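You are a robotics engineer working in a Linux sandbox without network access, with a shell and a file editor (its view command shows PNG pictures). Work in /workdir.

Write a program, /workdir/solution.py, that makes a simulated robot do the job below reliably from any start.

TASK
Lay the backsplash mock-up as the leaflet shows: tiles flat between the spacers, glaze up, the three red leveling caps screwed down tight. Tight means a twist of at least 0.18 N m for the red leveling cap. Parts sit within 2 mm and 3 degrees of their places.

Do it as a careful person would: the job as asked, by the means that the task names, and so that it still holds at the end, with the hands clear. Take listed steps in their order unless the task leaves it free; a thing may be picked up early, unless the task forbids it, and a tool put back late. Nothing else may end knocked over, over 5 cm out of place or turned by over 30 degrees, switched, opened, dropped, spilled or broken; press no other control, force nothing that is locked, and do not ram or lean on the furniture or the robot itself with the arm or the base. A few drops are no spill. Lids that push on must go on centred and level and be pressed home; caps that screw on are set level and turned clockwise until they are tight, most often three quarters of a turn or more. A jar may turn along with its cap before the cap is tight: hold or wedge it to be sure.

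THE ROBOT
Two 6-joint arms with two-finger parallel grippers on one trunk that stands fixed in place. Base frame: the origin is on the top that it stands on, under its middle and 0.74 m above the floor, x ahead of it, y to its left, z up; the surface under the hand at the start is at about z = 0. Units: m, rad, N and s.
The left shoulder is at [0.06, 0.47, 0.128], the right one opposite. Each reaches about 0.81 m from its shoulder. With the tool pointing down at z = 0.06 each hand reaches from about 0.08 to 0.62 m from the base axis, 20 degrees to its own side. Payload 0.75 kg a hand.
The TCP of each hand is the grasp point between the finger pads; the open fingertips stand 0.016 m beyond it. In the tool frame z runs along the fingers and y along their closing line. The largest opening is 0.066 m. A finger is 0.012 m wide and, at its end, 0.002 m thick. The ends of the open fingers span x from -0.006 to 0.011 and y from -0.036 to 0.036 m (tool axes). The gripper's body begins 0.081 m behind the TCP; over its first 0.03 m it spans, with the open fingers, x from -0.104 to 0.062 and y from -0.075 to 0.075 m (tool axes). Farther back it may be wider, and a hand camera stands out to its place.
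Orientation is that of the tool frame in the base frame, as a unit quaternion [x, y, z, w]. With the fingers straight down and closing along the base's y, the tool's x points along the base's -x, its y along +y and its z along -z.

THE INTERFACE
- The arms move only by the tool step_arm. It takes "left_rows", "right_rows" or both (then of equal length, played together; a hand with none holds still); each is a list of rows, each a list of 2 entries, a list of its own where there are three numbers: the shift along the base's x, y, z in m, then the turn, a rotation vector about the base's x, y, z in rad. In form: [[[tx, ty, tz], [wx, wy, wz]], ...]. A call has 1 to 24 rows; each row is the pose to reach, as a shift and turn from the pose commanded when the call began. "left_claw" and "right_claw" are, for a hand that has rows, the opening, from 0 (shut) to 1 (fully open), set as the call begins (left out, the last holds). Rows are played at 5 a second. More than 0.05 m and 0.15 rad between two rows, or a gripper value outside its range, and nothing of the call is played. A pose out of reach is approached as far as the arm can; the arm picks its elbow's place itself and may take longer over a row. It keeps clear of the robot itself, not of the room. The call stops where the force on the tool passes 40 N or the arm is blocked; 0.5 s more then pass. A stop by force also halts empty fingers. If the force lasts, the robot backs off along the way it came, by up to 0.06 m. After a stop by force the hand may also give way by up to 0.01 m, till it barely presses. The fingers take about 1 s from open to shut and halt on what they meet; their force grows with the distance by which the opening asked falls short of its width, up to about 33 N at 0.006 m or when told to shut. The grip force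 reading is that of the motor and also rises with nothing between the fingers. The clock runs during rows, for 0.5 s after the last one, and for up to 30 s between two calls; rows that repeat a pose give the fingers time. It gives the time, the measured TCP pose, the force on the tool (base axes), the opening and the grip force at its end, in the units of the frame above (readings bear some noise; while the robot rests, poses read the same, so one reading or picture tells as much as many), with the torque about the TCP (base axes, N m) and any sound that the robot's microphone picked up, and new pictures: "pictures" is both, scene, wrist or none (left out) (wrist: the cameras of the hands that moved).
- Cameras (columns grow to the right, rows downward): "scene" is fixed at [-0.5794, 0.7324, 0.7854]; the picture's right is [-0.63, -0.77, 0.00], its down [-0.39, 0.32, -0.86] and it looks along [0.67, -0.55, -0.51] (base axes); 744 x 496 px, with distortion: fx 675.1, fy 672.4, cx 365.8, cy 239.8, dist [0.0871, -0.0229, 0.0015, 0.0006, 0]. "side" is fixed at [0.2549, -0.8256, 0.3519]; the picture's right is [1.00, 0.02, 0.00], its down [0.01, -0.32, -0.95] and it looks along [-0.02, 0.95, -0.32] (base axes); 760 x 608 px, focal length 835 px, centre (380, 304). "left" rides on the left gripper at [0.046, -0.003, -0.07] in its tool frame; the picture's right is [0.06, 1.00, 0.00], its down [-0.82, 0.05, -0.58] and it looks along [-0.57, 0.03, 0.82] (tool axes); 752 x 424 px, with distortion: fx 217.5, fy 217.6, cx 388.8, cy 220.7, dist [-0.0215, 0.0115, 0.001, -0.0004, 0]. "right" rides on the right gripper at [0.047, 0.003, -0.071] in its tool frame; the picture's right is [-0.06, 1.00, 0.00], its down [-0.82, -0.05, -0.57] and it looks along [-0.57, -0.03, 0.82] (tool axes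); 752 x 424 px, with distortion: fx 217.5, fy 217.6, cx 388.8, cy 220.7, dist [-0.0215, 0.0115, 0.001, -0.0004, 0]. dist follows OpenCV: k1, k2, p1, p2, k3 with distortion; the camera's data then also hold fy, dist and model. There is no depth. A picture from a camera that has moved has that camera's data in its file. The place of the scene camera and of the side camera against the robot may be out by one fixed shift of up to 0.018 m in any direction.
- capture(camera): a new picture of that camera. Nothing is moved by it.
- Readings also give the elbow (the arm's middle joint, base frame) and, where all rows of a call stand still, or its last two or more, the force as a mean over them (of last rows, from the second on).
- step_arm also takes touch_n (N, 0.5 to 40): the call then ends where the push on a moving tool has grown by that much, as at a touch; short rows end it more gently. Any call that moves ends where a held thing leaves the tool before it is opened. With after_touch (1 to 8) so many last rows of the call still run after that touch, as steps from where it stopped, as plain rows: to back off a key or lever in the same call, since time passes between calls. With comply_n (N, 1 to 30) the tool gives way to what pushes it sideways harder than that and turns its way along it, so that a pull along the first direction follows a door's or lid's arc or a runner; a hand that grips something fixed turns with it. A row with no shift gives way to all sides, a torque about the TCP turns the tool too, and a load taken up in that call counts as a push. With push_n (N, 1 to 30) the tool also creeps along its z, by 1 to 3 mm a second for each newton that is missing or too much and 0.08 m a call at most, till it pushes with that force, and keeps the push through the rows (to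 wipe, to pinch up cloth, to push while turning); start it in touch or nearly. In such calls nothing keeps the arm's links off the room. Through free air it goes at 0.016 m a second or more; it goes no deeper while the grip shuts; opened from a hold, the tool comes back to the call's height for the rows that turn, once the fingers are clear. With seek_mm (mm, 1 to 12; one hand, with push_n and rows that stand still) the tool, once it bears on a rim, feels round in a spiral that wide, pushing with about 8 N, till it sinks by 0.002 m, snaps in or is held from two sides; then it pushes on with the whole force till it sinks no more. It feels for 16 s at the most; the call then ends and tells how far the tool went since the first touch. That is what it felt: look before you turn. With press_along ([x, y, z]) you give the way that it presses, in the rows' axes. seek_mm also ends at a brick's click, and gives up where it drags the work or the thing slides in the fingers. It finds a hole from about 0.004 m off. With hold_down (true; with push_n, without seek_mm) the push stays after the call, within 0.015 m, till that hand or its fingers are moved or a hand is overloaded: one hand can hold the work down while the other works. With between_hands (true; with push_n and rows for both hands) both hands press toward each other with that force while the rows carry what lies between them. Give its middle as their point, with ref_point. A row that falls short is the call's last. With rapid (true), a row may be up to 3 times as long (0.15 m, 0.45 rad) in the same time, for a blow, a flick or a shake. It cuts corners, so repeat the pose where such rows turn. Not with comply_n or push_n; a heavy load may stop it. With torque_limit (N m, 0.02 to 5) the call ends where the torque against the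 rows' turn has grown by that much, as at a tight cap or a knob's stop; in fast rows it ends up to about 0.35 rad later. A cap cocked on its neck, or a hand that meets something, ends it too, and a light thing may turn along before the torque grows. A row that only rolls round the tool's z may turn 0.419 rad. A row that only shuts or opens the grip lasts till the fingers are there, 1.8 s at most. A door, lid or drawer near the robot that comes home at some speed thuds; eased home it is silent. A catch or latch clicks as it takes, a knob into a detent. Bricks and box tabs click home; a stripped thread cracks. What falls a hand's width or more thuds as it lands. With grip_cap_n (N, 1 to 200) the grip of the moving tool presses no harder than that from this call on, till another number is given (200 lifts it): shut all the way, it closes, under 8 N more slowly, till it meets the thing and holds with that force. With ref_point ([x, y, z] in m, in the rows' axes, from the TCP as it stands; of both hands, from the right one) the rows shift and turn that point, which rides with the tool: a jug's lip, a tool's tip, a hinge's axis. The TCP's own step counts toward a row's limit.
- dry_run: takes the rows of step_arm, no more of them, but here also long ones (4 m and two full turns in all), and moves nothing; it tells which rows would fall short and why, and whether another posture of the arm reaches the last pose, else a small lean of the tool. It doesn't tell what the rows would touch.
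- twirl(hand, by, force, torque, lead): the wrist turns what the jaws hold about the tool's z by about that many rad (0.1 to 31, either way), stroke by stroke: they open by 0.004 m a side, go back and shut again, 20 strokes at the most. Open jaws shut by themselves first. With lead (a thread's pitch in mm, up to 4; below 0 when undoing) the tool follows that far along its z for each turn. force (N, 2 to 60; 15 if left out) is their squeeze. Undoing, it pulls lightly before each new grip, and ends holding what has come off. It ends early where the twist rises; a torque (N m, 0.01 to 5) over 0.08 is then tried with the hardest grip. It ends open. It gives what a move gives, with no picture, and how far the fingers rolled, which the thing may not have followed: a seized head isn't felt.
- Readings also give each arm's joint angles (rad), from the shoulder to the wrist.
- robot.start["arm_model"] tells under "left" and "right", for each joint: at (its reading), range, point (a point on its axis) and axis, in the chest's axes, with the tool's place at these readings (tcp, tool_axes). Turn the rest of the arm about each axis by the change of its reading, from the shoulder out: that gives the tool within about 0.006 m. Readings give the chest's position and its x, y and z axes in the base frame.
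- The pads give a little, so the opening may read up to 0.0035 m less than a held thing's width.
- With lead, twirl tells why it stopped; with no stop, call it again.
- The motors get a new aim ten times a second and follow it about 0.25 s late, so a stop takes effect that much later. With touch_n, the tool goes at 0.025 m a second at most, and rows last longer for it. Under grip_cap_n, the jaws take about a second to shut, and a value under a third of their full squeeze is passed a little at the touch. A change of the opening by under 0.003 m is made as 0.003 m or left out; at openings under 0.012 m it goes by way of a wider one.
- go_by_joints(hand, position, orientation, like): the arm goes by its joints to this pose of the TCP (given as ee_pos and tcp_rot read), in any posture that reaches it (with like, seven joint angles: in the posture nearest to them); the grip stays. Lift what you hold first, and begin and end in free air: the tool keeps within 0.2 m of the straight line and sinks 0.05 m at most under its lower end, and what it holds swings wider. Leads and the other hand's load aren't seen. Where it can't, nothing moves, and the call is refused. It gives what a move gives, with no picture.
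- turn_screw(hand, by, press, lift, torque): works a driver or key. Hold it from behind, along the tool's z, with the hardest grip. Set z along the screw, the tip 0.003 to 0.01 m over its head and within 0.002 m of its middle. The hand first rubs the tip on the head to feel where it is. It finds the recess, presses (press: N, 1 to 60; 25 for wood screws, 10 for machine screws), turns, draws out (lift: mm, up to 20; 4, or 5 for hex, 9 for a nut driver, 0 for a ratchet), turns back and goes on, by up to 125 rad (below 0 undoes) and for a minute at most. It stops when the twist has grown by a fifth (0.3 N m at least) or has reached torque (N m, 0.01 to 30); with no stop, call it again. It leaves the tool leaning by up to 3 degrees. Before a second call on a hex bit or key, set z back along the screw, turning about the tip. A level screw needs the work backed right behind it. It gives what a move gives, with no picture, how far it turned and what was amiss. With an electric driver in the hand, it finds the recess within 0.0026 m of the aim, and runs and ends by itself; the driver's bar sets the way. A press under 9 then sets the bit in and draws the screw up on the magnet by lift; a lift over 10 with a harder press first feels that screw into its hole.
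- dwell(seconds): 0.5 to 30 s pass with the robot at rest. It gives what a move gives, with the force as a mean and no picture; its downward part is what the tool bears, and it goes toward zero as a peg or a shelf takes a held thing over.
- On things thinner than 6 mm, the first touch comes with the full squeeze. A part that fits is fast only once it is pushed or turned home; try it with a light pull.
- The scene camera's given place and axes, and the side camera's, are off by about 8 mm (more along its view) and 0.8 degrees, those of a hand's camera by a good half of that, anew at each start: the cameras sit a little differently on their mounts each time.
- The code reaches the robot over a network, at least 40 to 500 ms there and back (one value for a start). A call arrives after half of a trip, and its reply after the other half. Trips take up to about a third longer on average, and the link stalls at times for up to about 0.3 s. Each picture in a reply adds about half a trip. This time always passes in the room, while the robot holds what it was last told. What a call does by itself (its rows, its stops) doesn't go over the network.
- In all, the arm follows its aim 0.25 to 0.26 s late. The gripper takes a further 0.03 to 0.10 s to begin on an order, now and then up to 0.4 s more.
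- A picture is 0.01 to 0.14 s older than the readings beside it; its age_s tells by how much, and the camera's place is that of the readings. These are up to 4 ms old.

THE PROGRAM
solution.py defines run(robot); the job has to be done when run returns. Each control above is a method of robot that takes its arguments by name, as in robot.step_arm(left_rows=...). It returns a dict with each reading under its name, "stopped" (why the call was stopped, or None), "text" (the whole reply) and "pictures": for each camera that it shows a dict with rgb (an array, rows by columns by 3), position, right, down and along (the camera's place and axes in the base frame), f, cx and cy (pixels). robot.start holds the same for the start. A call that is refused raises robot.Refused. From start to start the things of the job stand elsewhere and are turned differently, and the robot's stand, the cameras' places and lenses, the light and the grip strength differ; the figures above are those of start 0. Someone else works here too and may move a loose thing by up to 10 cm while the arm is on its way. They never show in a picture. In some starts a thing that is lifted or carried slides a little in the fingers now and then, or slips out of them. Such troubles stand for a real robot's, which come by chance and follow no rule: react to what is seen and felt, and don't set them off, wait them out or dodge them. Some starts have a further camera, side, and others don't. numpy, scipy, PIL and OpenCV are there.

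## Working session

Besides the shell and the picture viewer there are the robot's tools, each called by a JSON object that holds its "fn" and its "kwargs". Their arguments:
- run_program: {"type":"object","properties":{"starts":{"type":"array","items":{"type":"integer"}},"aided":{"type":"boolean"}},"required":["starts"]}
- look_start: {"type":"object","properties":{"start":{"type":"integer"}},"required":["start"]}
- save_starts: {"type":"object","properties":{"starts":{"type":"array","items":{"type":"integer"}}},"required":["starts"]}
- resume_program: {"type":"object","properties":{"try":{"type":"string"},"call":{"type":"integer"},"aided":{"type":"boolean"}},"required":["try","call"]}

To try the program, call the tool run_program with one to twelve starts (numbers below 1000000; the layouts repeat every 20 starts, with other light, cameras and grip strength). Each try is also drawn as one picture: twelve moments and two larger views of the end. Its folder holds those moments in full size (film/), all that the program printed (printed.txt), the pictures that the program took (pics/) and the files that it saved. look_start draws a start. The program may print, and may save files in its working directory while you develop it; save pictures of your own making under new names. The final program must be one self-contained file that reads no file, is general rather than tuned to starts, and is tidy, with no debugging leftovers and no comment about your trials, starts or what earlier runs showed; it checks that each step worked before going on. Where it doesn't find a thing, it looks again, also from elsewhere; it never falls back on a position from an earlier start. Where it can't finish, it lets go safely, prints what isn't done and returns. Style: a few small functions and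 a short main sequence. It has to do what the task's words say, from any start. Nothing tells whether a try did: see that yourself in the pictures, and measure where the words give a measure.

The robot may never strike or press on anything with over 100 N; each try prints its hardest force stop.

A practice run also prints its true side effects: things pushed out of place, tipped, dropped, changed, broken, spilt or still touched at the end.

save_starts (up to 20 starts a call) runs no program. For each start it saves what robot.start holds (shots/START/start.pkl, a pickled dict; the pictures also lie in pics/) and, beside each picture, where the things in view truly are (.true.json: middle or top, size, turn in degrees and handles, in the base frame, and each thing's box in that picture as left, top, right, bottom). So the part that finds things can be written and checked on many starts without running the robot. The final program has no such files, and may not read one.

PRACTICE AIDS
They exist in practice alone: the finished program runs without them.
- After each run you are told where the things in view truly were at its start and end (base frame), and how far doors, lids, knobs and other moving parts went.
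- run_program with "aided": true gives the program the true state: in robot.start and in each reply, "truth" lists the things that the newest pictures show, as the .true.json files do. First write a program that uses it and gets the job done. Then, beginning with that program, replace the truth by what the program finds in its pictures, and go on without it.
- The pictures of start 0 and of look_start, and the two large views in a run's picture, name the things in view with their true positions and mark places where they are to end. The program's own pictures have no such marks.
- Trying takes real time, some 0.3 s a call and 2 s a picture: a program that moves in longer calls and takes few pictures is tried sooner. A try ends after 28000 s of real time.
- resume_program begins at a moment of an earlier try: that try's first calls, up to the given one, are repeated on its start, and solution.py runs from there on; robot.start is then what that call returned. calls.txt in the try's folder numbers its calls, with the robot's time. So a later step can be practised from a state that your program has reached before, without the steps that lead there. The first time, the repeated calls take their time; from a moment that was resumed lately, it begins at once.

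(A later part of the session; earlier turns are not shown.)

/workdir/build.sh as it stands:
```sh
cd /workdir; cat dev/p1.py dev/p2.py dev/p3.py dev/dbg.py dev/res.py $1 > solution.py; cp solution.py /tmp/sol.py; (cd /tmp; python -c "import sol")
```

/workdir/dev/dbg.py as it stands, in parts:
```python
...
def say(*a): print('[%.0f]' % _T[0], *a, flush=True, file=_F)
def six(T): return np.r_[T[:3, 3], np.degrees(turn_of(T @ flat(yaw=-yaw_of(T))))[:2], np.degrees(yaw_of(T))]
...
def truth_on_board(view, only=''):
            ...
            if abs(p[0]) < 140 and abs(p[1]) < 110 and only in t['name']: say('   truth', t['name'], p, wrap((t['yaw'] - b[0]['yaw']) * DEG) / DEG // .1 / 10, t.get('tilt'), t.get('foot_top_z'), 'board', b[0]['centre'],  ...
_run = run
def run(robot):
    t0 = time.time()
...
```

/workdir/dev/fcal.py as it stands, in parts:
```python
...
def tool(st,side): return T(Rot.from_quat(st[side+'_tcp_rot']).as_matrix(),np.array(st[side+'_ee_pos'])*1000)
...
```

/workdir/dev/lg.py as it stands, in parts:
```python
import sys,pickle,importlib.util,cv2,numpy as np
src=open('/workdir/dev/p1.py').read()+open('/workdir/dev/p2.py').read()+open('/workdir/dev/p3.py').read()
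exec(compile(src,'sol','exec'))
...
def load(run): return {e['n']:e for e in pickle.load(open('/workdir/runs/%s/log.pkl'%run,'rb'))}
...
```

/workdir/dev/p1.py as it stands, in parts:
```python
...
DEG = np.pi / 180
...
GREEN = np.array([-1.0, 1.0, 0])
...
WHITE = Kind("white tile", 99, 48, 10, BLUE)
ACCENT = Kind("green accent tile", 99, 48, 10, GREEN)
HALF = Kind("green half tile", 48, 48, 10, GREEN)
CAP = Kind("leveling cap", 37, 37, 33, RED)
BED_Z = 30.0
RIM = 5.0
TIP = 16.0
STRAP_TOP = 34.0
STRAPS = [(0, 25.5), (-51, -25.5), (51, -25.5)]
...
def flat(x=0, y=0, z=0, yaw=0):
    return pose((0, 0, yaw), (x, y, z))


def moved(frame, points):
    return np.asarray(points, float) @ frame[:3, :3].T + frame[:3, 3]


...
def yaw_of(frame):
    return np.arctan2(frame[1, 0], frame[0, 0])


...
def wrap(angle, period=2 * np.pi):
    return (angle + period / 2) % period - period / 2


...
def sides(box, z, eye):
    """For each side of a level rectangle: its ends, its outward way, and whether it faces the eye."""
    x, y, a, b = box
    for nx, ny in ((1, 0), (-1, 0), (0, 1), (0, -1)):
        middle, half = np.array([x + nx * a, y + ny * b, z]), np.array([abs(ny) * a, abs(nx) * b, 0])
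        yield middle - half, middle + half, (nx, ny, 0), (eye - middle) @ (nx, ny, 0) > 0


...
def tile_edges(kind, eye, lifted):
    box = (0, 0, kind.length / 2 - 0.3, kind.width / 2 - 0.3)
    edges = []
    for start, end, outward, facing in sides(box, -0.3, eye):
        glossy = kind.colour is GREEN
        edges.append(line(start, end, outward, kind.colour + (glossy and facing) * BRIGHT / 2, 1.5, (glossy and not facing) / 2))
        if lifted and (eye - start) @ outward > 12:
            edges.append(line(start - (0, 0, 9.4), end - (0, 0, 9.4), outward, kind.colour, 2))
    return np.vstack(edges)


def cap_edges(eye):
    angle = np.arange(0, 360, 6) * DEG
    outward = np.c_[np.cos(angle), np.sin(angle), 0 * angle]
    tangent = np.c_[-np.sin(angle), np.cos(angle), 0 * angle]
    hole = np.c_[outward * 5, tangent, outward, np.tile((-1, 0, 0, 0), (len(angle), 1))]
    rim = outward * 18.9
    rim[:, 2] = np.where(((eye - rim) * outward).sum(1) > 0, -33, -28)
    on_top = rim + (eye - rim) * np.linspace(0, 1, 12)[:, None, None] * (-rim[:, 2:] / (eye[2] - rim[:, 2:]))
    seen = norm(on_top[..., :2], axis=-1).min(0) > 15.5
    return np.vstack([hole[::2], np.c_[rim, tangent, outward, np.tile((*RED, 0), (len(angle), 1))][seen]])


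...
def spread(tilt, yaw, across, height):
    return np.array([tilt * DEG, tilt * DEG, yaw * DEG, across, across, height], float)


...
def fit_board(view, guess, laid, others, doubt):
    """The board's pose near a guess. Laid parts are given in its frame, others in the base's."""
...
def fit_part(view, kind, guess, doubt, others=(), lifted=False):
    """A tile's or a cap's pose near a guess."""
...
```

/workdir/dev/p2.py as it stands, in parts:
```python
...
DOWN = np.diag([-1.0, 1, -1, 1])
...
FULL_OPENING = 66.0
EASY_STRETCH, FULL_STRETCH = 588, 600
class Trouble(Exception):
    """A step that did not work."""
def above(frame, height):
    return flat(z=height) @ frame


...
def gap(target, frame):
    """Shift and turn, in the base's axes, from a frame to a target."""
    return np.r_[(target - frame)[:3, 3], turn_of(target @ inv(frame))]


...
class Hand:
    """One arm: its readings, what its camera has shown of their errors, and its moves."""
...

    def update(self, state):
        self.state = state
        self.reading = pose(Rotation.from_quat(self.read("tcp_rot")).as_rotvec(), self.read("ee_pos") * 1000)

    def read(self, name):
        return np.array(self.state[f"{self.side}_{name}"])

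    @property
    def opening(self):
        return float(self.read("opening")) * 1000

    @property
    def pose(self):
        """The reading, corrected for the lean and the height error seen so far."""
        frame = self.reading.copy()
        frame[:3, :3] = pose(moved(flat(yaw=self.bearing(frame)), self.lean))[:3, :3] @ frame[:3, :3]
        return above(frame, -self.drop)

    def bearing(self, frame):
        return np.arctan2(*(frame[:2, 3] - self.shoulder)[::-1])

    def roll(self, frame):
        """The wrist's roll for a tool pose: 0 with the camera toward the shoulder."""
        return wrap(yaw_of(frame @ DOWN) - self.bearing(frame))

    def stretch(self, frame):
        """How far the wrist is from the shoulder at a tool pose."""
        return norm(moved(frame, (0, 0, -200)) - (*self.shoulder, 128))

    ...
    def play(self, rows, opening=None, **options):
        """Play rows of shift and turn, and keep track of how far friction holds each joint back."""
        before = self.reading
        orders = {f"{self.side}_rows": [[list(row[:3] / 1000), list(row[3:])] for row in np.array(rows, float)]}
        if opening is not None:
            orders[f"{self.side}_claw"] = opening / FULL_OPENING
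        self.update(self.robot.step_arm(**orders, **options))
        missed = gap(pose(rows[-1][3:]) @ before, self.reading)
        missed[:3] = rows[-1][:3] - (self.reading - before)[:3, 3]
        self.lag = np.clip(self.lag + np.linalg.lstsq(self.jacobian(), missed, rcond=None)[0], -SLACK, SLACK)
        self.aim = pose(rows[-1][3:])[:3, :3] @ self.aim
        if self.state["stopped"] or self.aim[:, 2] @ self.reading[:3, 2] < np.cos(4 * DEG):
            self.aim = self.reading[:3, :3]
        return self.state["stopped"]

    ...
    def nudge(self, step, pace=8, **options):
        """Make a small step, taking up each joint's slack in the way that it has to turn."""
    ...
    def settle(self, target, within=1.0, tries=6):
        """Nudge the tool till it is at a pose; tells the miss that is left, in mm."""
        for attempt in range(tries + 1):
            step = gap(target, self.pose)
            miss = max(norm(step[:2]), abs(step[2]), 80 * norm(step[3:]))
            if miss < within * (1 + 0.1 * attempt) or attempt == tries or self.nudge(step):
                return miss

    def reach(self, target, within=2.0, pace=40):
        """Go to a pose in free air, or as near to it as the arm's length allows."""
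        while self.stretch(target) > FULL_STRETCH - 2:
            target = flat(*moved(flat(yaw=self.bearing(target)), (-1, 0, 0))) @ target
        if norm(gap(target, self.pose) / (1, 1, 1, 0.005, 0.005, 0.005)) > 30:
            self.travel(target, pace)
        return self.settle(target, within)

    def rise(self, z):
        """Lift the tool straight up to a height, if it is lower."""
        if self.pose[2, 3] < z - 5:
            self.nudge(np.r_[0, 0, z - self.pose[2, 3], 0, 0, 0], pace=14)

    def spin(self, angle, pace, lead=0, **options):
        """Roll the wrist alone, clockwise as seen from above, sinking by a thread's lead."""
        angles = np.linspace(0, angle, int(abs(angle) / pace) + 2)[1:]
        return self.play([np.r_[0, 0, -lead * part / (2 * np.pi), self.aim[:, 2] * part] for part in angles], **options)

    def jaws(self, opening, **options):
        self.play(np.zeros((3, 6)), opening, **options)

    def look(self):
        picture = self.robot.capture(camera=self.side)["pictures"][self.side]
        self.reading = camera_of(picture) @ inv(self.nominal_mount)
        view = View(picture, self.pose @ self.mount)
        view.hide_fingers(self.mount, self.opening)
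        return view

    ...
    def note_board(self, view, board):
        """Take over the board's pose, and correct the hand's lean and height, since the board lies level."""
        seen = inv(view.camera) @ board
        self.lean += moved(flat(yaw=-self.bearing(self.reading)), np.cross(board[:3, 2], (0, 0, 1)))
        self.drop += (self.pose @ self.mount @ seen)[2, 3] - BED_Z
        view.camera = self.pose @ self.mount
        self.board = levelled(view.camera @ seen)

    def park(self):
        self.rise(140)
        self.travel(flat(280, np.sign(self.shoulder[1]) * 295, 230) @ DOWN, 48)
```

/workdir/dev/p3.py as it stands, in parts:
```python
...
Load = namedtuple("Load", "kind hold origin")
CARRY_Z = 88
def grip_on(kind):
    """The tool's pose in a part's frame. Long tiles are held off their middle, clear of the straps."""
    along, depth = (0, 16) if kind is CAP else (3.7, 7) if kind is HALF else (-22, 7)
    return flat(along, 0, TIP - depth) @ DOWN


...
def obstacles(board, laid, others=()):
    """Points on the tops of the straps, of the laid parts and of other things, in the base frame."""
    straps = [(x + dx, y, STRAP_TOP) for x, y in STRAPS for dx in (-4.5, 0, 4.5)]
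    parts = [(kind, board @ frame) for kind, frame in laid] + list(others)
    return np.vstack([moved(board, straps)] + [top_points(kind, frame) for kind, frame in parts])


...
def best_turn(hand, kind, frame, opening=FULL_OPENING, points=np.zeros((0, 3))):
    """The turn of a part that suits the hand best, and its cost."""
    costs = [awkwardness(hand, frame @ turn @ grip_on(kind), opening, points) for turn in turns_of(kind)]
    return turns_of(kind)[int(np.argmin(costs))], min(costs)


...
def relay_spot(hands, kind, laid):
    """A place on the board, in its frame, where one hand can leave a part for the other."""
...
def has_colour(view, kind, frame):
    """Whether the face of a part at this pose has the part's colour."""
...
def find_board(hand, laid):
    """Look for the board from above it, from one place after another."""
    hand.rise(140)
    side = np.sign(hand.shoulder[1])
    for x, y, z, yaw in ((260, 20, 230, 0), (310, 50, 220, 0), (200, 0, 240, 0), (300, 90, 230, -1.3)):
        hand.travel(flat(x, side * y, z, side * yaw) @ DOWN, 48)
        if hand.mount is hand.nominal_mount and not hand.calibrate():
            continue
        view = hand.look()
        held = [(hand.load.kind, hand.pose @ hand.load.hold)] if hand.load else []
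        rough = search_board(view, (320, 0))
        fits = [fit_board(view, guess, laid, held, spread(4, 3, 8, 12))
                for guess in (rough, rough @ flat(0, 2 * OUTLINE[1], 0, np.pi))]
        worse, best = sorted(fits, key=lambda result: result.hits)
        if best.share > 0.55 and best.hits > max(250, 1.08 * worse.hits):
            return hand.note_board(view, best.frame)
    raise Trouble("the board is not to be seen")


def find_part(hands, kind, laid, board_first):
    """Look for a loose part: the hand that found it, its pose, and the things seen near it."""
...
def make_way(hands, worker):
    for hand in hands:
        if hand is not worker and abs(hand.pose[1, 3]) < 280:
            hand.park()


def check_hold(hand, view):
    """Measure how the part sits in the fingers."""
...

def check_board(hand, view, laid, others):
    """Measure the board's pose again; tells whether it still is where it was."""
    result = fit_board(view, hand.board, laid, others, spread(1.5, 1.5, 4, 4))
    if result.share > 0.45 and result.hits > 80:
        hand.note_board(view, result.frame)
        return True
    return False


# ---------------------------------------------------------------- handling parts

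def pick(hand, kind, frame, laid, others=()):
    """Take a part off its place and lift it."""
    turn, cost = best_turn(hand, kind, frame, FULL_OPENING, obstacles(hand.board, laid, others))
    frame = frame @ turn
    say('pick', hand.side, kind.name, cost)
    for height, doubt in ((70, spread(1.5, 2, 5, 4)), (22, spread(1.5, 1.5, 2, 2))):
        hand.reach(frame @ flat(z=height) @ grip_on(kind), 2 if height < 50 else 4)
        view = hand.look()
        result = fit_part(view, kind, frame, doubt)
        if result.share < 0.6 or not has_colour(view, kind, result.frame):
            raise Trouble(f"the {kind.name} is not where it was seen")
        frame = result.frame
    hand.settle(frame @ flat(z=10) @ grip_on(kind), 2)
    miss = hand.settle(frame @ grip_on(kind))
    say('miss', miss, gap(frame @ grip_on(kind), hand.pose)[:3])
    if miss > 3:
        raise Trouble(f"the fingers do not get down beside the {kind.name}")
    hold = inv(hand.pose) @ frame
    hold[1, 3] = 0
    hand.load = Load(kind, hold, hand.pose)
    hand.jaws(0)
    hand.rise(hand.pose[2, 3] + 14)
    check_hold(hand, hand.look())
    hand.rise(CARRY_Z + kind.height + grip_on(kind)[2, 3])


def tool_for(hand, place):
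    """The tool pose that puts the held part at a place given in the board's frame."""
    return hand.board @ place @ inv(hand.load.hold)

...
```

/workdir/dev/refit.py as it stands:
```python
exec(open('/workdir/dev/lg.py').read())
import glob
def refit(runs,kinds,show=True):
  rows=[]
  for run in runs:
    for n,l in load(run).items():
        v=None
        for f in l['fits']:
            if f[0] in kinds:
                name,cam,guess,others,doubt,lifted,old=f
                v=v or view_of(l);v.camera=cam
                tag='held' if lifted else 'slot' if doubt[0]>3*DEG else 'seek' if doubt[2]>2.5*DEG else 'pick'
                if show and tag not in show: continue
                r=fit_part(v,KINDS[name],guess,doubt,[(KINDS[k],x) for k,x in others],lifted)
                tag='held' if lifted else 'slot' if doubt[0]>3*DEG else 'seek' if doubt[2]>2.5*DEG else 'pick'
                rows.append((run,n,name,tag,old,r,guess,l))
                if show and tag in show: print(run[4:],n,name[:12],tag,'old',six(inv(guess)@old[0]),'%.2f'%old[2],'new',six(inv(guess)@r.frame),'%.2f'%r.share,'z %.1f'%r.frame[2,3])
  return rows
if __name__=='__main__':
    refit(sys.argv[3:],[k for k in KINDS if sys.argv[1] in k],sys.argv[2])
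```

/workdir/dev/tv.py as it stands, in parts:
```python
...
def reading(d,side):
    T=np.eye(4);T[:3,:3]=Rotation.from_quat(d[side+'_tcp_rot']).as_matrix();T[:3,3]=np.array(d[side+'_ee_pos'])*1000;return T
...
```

View /workdir/pics/a.png

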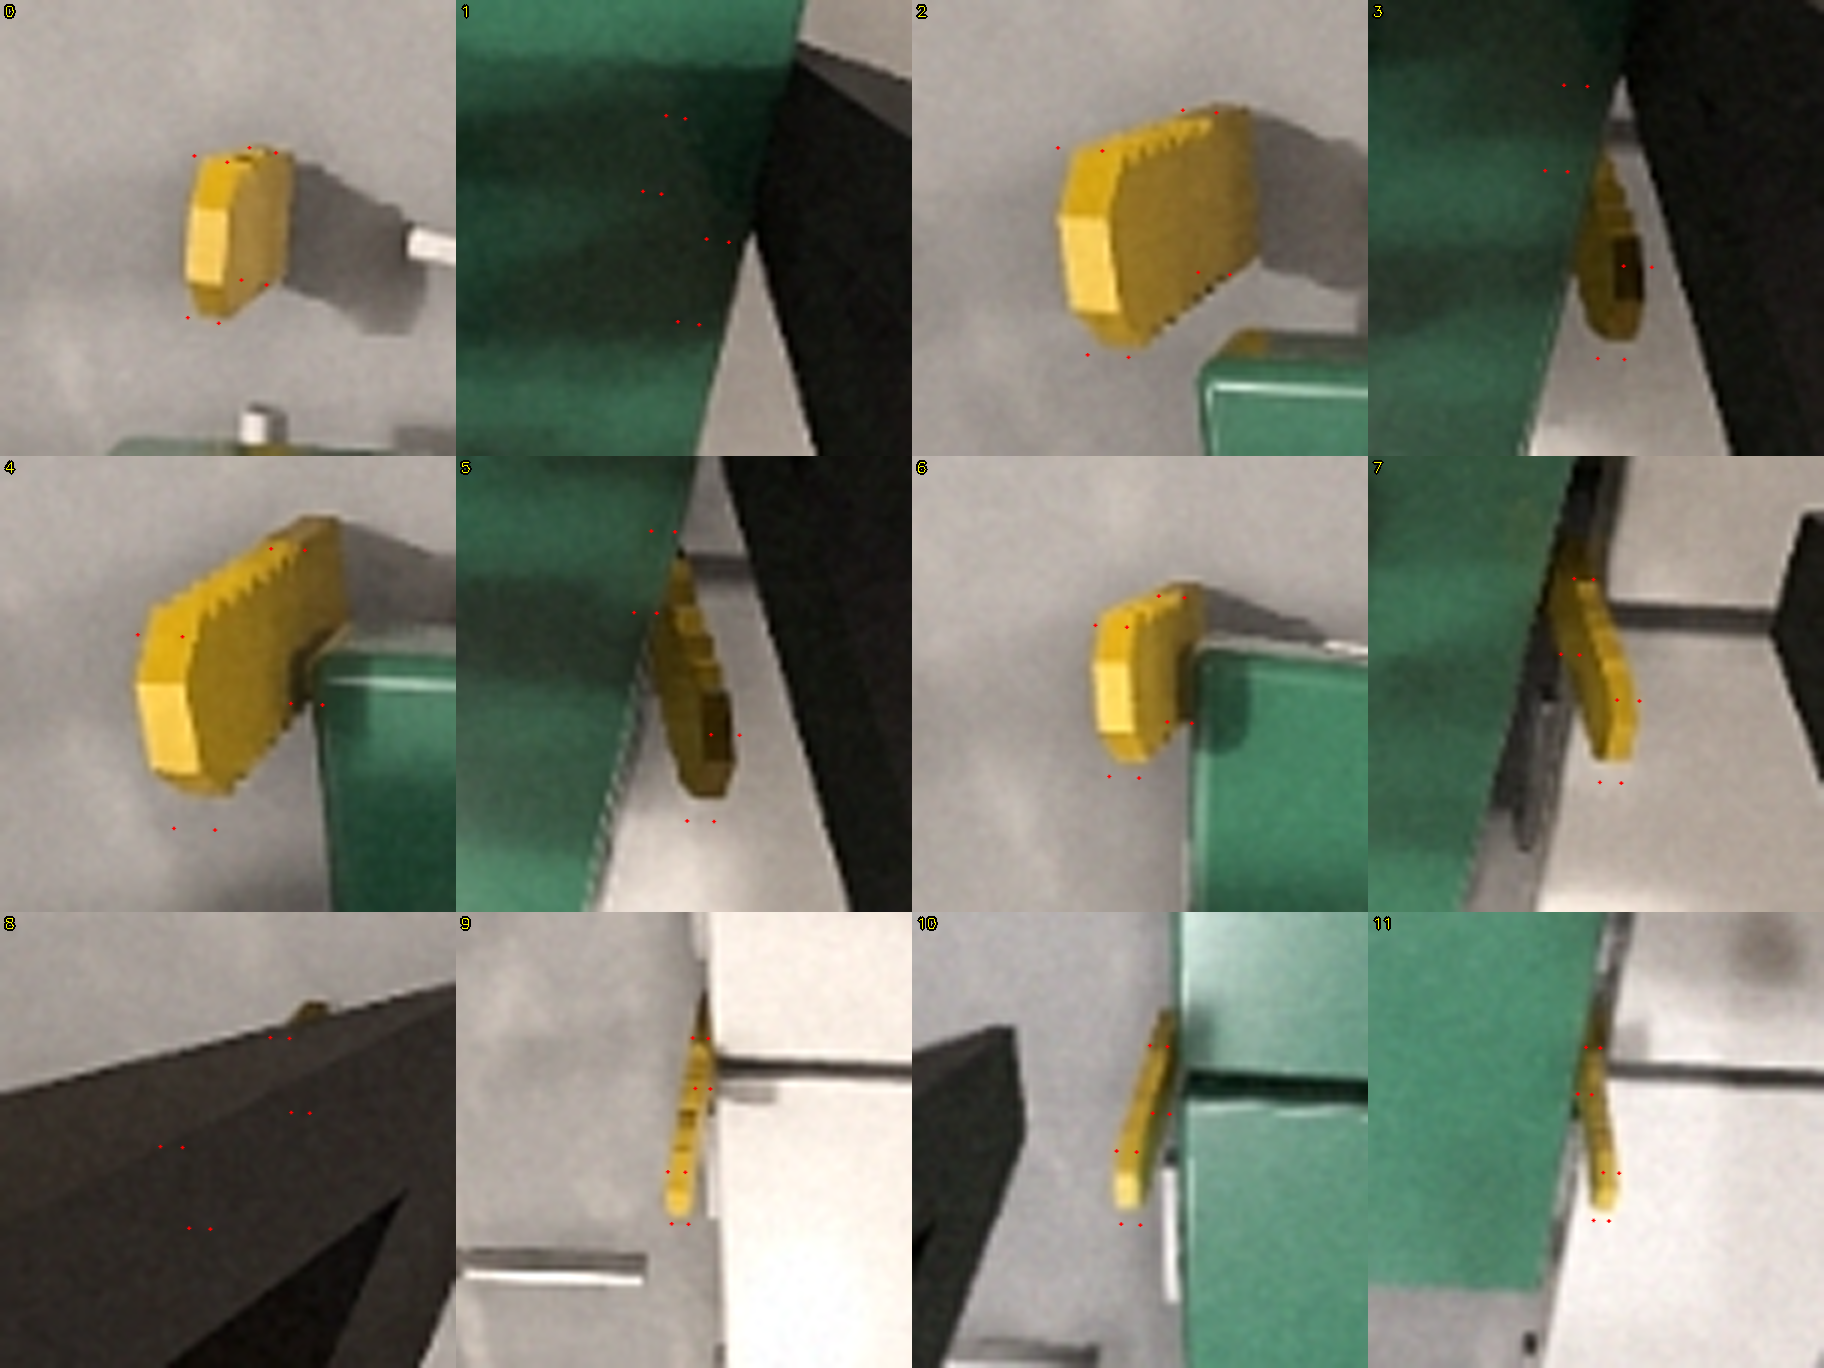

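```bash
cd /workdir; python - <<'EOF'
s=open('/workdir/dev/p1.py').read()
s=s.replace('''    box = (0, 0, kind.length / 2 - 0.3, kind.width / 2 - 0.3)
    edges = []
    for start, end, outward, facing in sides(box, -0.3, eye):
        glossy = kind.colour is GREEN
''','''    glossy = kind.colour is GREEN
    inset = 0.15 if glossy else 0.25
    edges = []
    for start, end, outward, facing in sides((0, 0, kind.length / 2 - inset, kind.width / 2 - inset), -0.3, eye):
''')
s=s.replace("rim = outward * 18.9","rim = outward * 19.05")
open('/workdir/dev/p1.py','w').write(s)

s=open('/workdir/dev/p2.py').read()
s=s.replace('''        self.aim = pose(rows[-1][3:])[:3, :3] @ self.aim
        if self.state["stopped"] or self.aim[:, 2] @ self.reading[:3, 2] < np.cos(4 * DEG):
            self.aim = self.reading[:3, :3]
''','''        self.aim = self.reading[:3, :3] if self.state["stopped"] else pose(rows[-1][3:])[:3, :3] @ self.aim
''')
s=s.replace('''            if miss < within * (1 + 0.1 * attempt) or attempt == tries or self.nudge(step):
                return miss''','''            blocked = attempt > 1 and miss > within + 2.5
            if miss < within * (1 + 0.1 * attempt) or attempt == tries or blocked or self.nudge(step):
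                return miss''')
s=s.replace('''    def spin(self''','''    def renew_aim(self):
        """Command the pose that is read, so that the commanded axis of the tool is known exactly."""
        self.aim = self.reading[:3, :3]
        self.update(self.robot.go_by_joints(hand=self.side, position=list(self.read("ee_pos")),
                                            orientation=list(self.read("tcp_rot")), like=list(self.read("joint angles"))))

    def spin(self''')
s=s.replace('''    @property
    def pose(self):''','''    @property
    def twist(self):
        """The torque with which the wrist turns clockwise, in N m."""
        return -self.read("moment") @ self.reading[:3, 2]

    @property
    def pose(self):''')
s=s.replace('''        angles = np.linspace(0, angle, int(abs(angle) / pace) + 2)[1:]
        return self.play([np.r_[0, 0, -lead * part / (2 * np.pi), self.aim[:, 2] * part] for part in angles], **options)
''','''        calls = int(abs(angle) / pace / 22) + 1
        parts = np.linspace(0, angle / calls, int(abs(angle) / calls / pace) + 2)[1:]
        return any(self.play([np.r_[0, 0, -lead * part / (2 * np.pi), self.aim[:, 2] * part] for part in parts], **options)
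                   for _ in range(calls))
''')
open('/workdir/dev/p2.py','w').write(s)

s=open('/workdir/dev/p3.py').read()
a=s.index('def check_board(');
new='''def check_board(hand, view, laid, others):
    """Measure the board's pose again; tells whether it still is about where it was."""
    for doubt in (spread(1.5, 1.5, 4, 4), spread(2, 3, 10, 5)):
        result = fit_board(view, hand.board, laid, others, doubt)
        if result.share > 0.5 and result.hits > 80:
            hand.note_board(view, result.frame)
            return True
    return False


def look_at_board(hand, tool, within, laid, others=lambda: []):
    """Bring the tool to a pose over the board and look; where the board has been moved, find it again."""
    for attempt in range(3):
        hand.reach(hand.board @ tool(), within, 30)
        view = hand.look()
        if hand.load:
            check_hold(hand, view)
        if check_board(hand, view, laid, hand.carried() + [(kind, hand.board @ frame) for kind, frame in others()]):
            if attempt == 0 or tool()[2, 3] > 70:
                return view
        find_board(hand, laid)
    raise Trouble("the board is not to be made out")


# ---------------------------------------------------------------- handling parts

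def pick(hand, kind, frame, laid, others=()):
    """Take a part off its place and lift it."""
    turn, cost = best_turn(hand, kind, frame, FULL_OPENING, obstacles(hand.board, laid, others))
    say('pick', hand.side, kind.name, cost)
    frame = frame @ turn
    for height, doubt in ((70, spread(2, 2, 6, 4)), (22, spread(1.5, 1.5, 2, 2))):
        hand.reach(frame @ flat(z=height) @ grip_on(kind), 2 if height < 50 else 4)
        if kind is CAP and height > 50:
            hand.renew_aim()
        view = hand.look()
        result = fit_part(view, kind, frame, doubt)
        if result.share < 0.55 or not has_colour(view, kind, result.frame):
            raise Trouble(f"the {kind.name} is not where it was seen")
        frame = result.frame
    hand.settle(frame @ flat(z=10) @ grip_on(kind), 2)
    miss = hand.settle(frame @ grip_on(kind))
    say('miss', miss, gap(frame @ grip_on(kind), hand.pose)[:3])
    if miss > 3:
        raise Trouble(f"the fingers do not get down beside the {kind.name}")
    hold = inv(hand.pose) @ frame
    hold[1, 3] = 0
    hand.load = Load(kind, hold, frame)
    hand.jaws(0)
    hand.rise(hand.pose[2, 3] + 14)
    check_hold(hand, hand.look())
    hand.rise(CARRY_Z + kind.height + grip_on(kind)[2, 3])


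def tool_for(hand, place):
    """The tool pose that puts the held part at a place given in the board's frame."""
    return hand.board @ place @ inv(hand.load.hold)


def held_place(hand):
    """Where the held part is, in the board's frame."""
    return inv(hand.board) @ hand.pose @ hand.load.hold


def hover(hand, place, low, laid):
    """Bring the held part over a place and down till its bottom is so low over the bed, looking twice."""
    for bottom in (CARRY_Z - BED_Z, low):
        raised = above(place, bottom + hand.load.kind.height - place[2, 3])
        hand.reach(tool_for(hand, raised), 2 if bottom == low else 4, 30)
        view = hand.look()
        check_hold(hand, view)
        if not check_board(hand, view, laid, hand.carried()):
            raise Trouble("the board is not where it was")


def lower(hand, place, within=1.0, tries=6):
    """Bring the held part to a place, which has to be free."""
    miss = hand.settle(tool_for(hand, place), within, tries)
    say('lower', miss, six(held_place(hand)))
    if miss > 4:
        raise Trouble(f"the {hand.load.kind.name} does not get down to its place")


def release(hand, lift=35):
    hand.jaws(min(FULL_OPENING, hand.opening + 8))
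    hand.load = None
    hand.rise(hand.pose[2, 3] + lift)


def pass_on(hands, giver, laid):
    """Leave the held part on the board and take it up with the other hand."""
    kind, taker = giver.load.kind, hands[giver is hands[0]]
    spot = relay_spot(hands, kind, laid)
    say('relay', six(spot))
    place = spot @ best_turn(giver, kind, giver.board @ spot, FULL_OPENING, obstacles(giver.board, laid))[0]
    hover(giver, place, spot[2, 3] - kind.height + 12, laid)
    lower(giver, above(place, 0.7))
    release(giver)
    giver.jaws(FULL_OPENING)
    giver.park()
    turn = best_turn(taker, kind, taker.board @ spot, FULL_OPENING, obstacles(taker.board, laid))[0]
    taker.reach(above(taker.board @ spot @ turn @ grip_on(kind), 75), 4)
    check_board(taker, taker.look(), laid, [(kind, taker.board @ spot)])
    pick(taker, kind, taker.board @ spot, laid)
    return taker


def misfit(hand, kind, slot, laid):
    """Look how a part lies against its slot: a pose in the slot's frame."""
    view = hand.look()
    if not check_board(hand, view, laid, [(kind, hand.board @ slot)]):
        raise Trouble("the board is not where it was")
    doubt = spread(1, 1, 1, 4) if kind is CAP else spread(4, 1.5, 1.5, 2)
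    best = max((fit_part(view, kind, hand.board @ above(slot, up), doubt) for up in (0, 4)), key=lambda result: result.hits)
    truth_on_board(view, kind.name[-4:])
    if best.share < 0.5:
        raise Trouble(f"the {kind.name} is not at its place")
    say('misfit', six(inv(hand.board @ slot) @ best.frame))
    return inv(hand.board @ slot) @ best.frame


# ---------------------------------------------------------------- laying tiles

def landing(kind, slot):
    """Where a tile is let go: off its slot to the open sides, so that it can be drawn home against the spacers."""
    x, y = slot[:2, 3]
    off = (3 * np.sign(x), 3 * np.sign(y)) if kind is WHITE else (7 * np.sign(x), -2.5) if kind is HALF else (0, 0)
    return flat(*off, RIM + (1 if y > 0 else 3.5)) @ slot


def thread_between_straps(hand, place, laid):
    """The accent tile barely fits between its straps: lower it askew beside one, straighten it and slide it in."""
    askew = flat(5, -2.1, 0, 6 * DEG) @ place
    hover(hand, askew, STRAP_TOP + 7, laid)
    lower(hand, above(askew, STRAP_TOP + 4), 0.9)
    lower(hand, above(askew, 26), 1.5, 2)
    for straighter in (flat(4.5, -0.7, 26, 2 * DEG), flat(4.5, 0.4, 26, -0.6 * DEG)):
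        hand.nudge(gap(tool_for(hand, straighter @ place), hand.pose))
        say('thread', six(held_place(hand)))
    for attempt in range(3):
        slide = np.r_[hand.board[:3, :3] @ ((0.3, 0, 18) - held_place(hand)[:3, 3] * (1, 0, 1)), 0, 0, 0]
        hand.nudge(slide, pace=4)
        say('slid', six(held_place(hand)))
        if held_place(hand)[0, 3] < 2.3 or attempt == 2:
            return
        hand.nudge(np.r_[0.7 * hand.board[:3, 1], 0, 0, -0.4 * DEG] - slide)
        say('back', six(held_place(hand)))


def draw_home(hand, kind, slot, turn, error):
    """Press the shut fingertips on a tile that lies off its slot, and drag it in, one way after the other."""
    off = error[:2, 3] + 25 * error[2, :2]
    skew = wrap(yaw_of(error), np.pi / 2) * (kind.length - kind.width)
    end = np.sign(skew * off[1]) * (abs(skew) > 1.5)
    off[1] += end * skew
    way = -np.sign(off) * (abs(off) > 0.6)
    spot = way * ((4, 3) if kind is HALF else (12, 2)) + off
    if end:
        spot[0] = 28 * end
    press = hand.board @ flat(*spot, RIM) @ slot @ turn @ flat(3.7, 0, TIP) @ DOWN
    hand.jaws(0)
    hand.settle(above(press, 10), 2.5)
    hand.settle(above(press, 1), 1.5, 2)
    hand.play(np.zeros((6, 6)), push_n=3)
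    for axis in ((0, 1) if kind is WHITE and not end else (1, 0)):
        if way[axis]:
            unguided = kind is ACCENT and axis == 0 and end
            far = abs(off[axis]) + (5 if unguided else 11)
            stations = np.r_[np.linspace(0, far, 8)[1:], far, far, far - 3, far - 6]
            hand.play([np.r_[hand.board[:3, axis] * way[axis] * length, 0, 0, 0] for length in stations], push_n=3)
            say('dragged', moved(inv(hand.board @ slot), moved(hand.pose, (3.7, 0, TIP))), 'from', spot)
    hand.rise(hand.pose[2, 3] + 30)


def is_seated(kind, error):
    highest = error[2, 3] + abs(error[2, :2]) @ (kind.length / 2, kind.width / 2)
    return highest < 3.2 and abs(error[:2, 3]).max() < 1.6


def lay_tile(hand, slot, laid):
    kind = hand.load.kind
    place = landing(kind, slot)
    turn = best_turn(hand, kind, hand.board @ place, 56, obstacles(hand.board, []))[0]
    if kind is ACCENT:
        thread_between_straps(hand, slot @ turn, laid)
    else:
        hover(hand, place @ turn, STRAP_TOP + 6 if slot[1, 3] <= 0 else 20, laid)
        lower(hand, above(place @ turn, 8), 1.5)
        lower(hand, place @ turn)
    error = flat(*(inv(slot) @ held_place(hand))[:2, 3])
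    release(hand, 22)
    for attempt in range(7):
        if attempt or kind is not ACCENT:
            draw_home(hand, kind, slot, turn, error)
        hand.jaws(FULL_OPENING)
        hand.reach(above(hand.board @ slot @ turn @ grip_on(kind), 45), 5)
        error = misfit(hand, kind, slot, laid)
        if is_seated(kind, error):
            return
    raise Trouble(f"the {kind.name} does not settle between its spacers")


# ---------------------------------------------------------------- screwing caps on

STROKE = 150 * DEG
LEAD = 3.0
THREAD_START = 9.0
TIGHT = 0.33


def tighten(hand):
    """Twist the cap on in small steps; tells the highest steady twist that it bore."""
    highest = 0
    for _ in range(16):
        hand.spin(np.clip((TIGHT + 0.04 - hand.twist) / 3, 0.02, 0.09), 0.04)
        highest = max(highest, hand.twist)
        say('twist %.2f' % hand.twist, hand.opening, 'roll %.1f' % (hand.roll(hand.pose) / DEG))
        if highest >= TIGHT:
            break
    return highest


def screw_cap(hand, slot, laid):
    """Set the cap on its strap and turn it down, stroke by stroke, till it is tight on the tiles."""
    place = slot @ flat(yaw=STROKE - hand.roll(hand.board @ slot @ grip_on(CAP)))
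    hover(hand, place, STRAP_TOP + 8, laid)
    lower(hand, above(place, STRAP_TOP + 3 - WHITE.height), 0.9)
    hand.nudge(gap(tool_for(hand, above(place, THREAD_START + 1)), hand.pose))
    height, twist, resists = THREAD_START, 0, False
    for _ in range(12):
        if resists and height < 2.5:
            twist = max(twist, tighten(hand))
        else:
            push = {"push_n": 3} if height > THREAD_START - 1 else {}
            resists = hand.spin(2 * STROKE, 0.25 if height > 4 else 0.12, LEAD, torque_limit=0.22, **push)
        say('turned', six(inv(hand.board @ slot) @ hand.pose @ inv(grip_on(CAP))), 'twist %.2f' % hand.twist, hand.opening)
        hand.jaws(FULL_OPENING)
        hand.load = None
        if twist >= TIGHT:
            break
        hand.spin(hand.roll(hand.pose) - STROKE, 0.4)
        height = misfit(hand, CAP, slot, laid)[2, 3]
        hand.settle(hand.board @ above(place, height) @ grip_on(CAP))
        hand.jaws(0)
    hand.rise(hand.pose[2, 3] + 40)
    if twist < TIGHT - 0.08 or misfit(hand, CAP, slot, laid)[2, 3] > 2.5:
        raise Trouble("the leveling cap does not get tight")


# ---------------------------------------------------------------- the job

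STEPS = [[(WHITE, flat(x, 51, 10)) for x in (-51, 51)],
         [(ACCENT, flat(0, 0, 10))],
         [(HALF, flat(x, 0, 10)) for x in (-76.5, 76.5)],
         [(WHITE, flat(x, -51, 10)) for x in (-51, 51)],
         [(CAP, flat(x, y, 10 + CAP.height)) for x, y in STRAPS]]


def effort(hand, kind, slot):
    """How far a hand has to stretch to bring a part to a slot."""
    turn = best_turn(hand, kind, hand.board @ slot)[0]
    return hand.stretch(above(hand.board @ slot @ turn @ grip_on(kind), 30))


def put_back(hand):
    """Return a held part to where it was taken, and get the hand clear."""
    if hand.load and hand.opening > 10:
        origin = hand.load.origin @ inv(hand.load.hold)
        hand.rise(CARRY_Z + hand.load.kind.height + 10)
        hand.reach(above(origin, 70), 4, 30)
        hand.settle(above(origin, 10), 2)
        hand.settle(above(origin, 1), 1.5, 3)
        release(hand)
    hand.load = None
    hand.rise(110)
    hand.jaws(FULL_OPENING)


def install(hands, kind, slot, laid):
    """Fetch a part and fit it at its slot; tells whether that worked."""
    for attempt in range(4):
        try:
            hand, frame, others = find_part(hands, kind, laid, attempt > 0)
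            pick(hand, kind, frame, laid, others)
            if effort(hand, kind, slot) > max(EASY_STRETCH, min(effort(each, kind, slot) for each in hands)):
                hand = pass_on(hands, hand, laid)
            (screw_cap if kind is CAP else lay_tile)(hand, slot, laid)
            laid.append((kind, slot))
            return True
        except Trouble as trouble:
            say("TROUBLE", trouble)
            for hand in hands:
                put_back(hand)
    return False


def run(robot):
    hands, laid = [Hand(robot, "left"), Hand(robot, "right")], []
    for hand in hands[::-1]:
        make_way(hands, hand)
        find_board(hand, laid)
    for step in STEPS:
        source = hands[step[0][0].length <= HALF.length]
        for kind, slot in sorted(step, key=lambda item: -effort(source, *item)):
            say('=====', kind.name, slot[:2, 3], np.array([effort(hand, kind, slot) for hand in hands]))
            if not install(hands, kind, slot, laid):
                print("not done")
                return
    for hand in hands:
        hand.park()
'''
i=new.index('def look_at_board');j=new.index('# ---------------------------------------------------------------- handling parts')
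new=new[:i]+new[j:]
s=s[:a]+new
s=s.replace("        held = [(hand.load.kind, hand.pose @ hand.load.hold)] if hand.load else []\n","").replace("laid, held, spread","laid, hand.carried(), spread")
open('/workdir/dev/p3.py','w').write(s)
s=open('/workdir/dev/p2.py').read()
s=s.replace('''    def bearing(self''','''    def carried(self):
        return [(self.load.kind, self.pose @ self.load.hold)] if self.load else []

    def bearing(self''')
open('/workdir/dev/p2.py','w').write(s)
s=open('/workdir/dev/dbg.py').read()
s=s.replace("_run = run\n","""_inst = install; _SNAP = {}
def install(hands, kind, slot, laid):
    r = hands[0].robot
    _SNAP[r.calls] = dict(laid=[(k.name, f) for k, f in laid], hands=[{k: v for k, v in h.__dict__.items() if k not in ('robot', 'state', 'load')} for h in hands])
    pickle.dump(_SNAP, open('snap.pkl', 'wb')); say('SNAP', r.calls)
    return _inst(hands, kind, slot, laid)
_run = run
""")
open('/workdir/dev/dbg.py','w').write(s)
EOF
python dev/refit.py green slot 009_start0 009_start16 009_start5 | cut -c1-140 | awk 'NR%2'; sh build.sh
python - <<'EOF'
import json,numpy as np
for s in range(20):
    th=json.load(open(f'/workdir/shots/{s}/pics/000_scene.true.json'))['things']
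    b=[t for t in th if 'backer' in t['name']][0];l=[t for t in th if 'leaflet' in t['name']][0]
    a=np.radians(b['yaw']);R=np.array([[np.cos(a),-np.sin(a)],[np.sin(a),np.cos(a)]]);c=np.array(b['centre'][:2])*1000
    la=np.radians(l['yaw']+90);n=np.array([np.cos(la),np.sin(la)]);foot=np.array(l['centre'][:2])*1000-96*n
    caps=[c+R@(x,y+4.75) for x,y in [(0,25.5),(-51,-25.5),(51,-25.5)]]
    print(s,c,b['yaw'],'foot-cap',[int((foot-p)@n) for p in caps])
EOF
```

```text
start0 23 green accent slot old [-2.1 -0.2  2.1  0.2  3.1 -0.2] 0.98 new [-1.9 -0.2  1.8  0.1  3.2 -0.1] 0.98 z 41.8
start0 24 green accent slot old [1.0 0.1 0.1 0.7 0.7 0.3] 0.98 new [ 1.0 -0.0  0.4  0.4  1.1  0.2] 0.99 z 40.4
start0 37 green half t slot old [ 0.3  0.1  0.3 -0.5  0.3 -0.1] 0.97 new [ 0.3 -0.0  0.4  0.0  1.4 -0.2] 0.95 z 40.4
start16 31 green accent slot old [-2.4 -0.1  1.6 -0.0  3.4  0.2] 0.79 new [-2.1 -0.2  1.2  0.3  3.1  0.1] 0.94 z 41.2
start16 32 green accent slot old [ 0.4 -0.0 -0.8 -0.2  0.3  0.3] 0.80 new [ 0.5 -0.1 -0.6  0.1  0.5  0.1] 0.95 z 39.4
start5 30 green accent slot old [-0.7  0.1 -0.7  0.1 -0.2  0.0] 0.90 new [-0.7  0.2 -0.5 -0.1 -0.6  0.0] 0.99 z 39.5
0 [290.   7.] -94.0 foot-cap [140, 183, 197]
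1 [329.  11.] -93.0 foot-cap [127, 176, 181]
2 [317.  -5.] 176.0 foot-cap [201, 145, 246]
3 [352.   3.] -83.0 foot-cap [127, 184, 170]
4 [310.   3.] -89.0 foot-cap [163, 216, 213]
5 [295.  -5.] 169.0 foot-cap [217, 156, 255]
6 [324. -10.] -91.0 foot-cap [143, 191, 196]
7 [298.  -8.] 173.0 foot-cap [205, 147, 248]
8 [311.   4.] -168.0 foot-cap [191, 150, 250]
9 [325.  18.] -90.0 foot-cap [171, 222, 222]
10 [334.   6.] 2.0 foot-cap [189, 239, 137]
11 [292.  17.] -92.0 foot-cap [176, 229, 225]
12 [331.  -9.] 173.0 foot-cap [181, 125, 227]
13 [304.  23.] 177.0 foot-cap [207, 150, 251]
14 [324.  34.] 3.0 foot-cap [179, 223, 122]
15 [335.   5.] -93.0 foot-cap [132, 183, 183]
16 [318.  18.] -2.0 foot-cap [191, 239, 137]
17 [290. -46.] -19.0 foot-cap [219, 281, 183]
18 [314. -16.] 179.0 foot-cap [185, 135, 237]
19 [320. -43.] -85.0 foot-cap [157, 216, 200]
```

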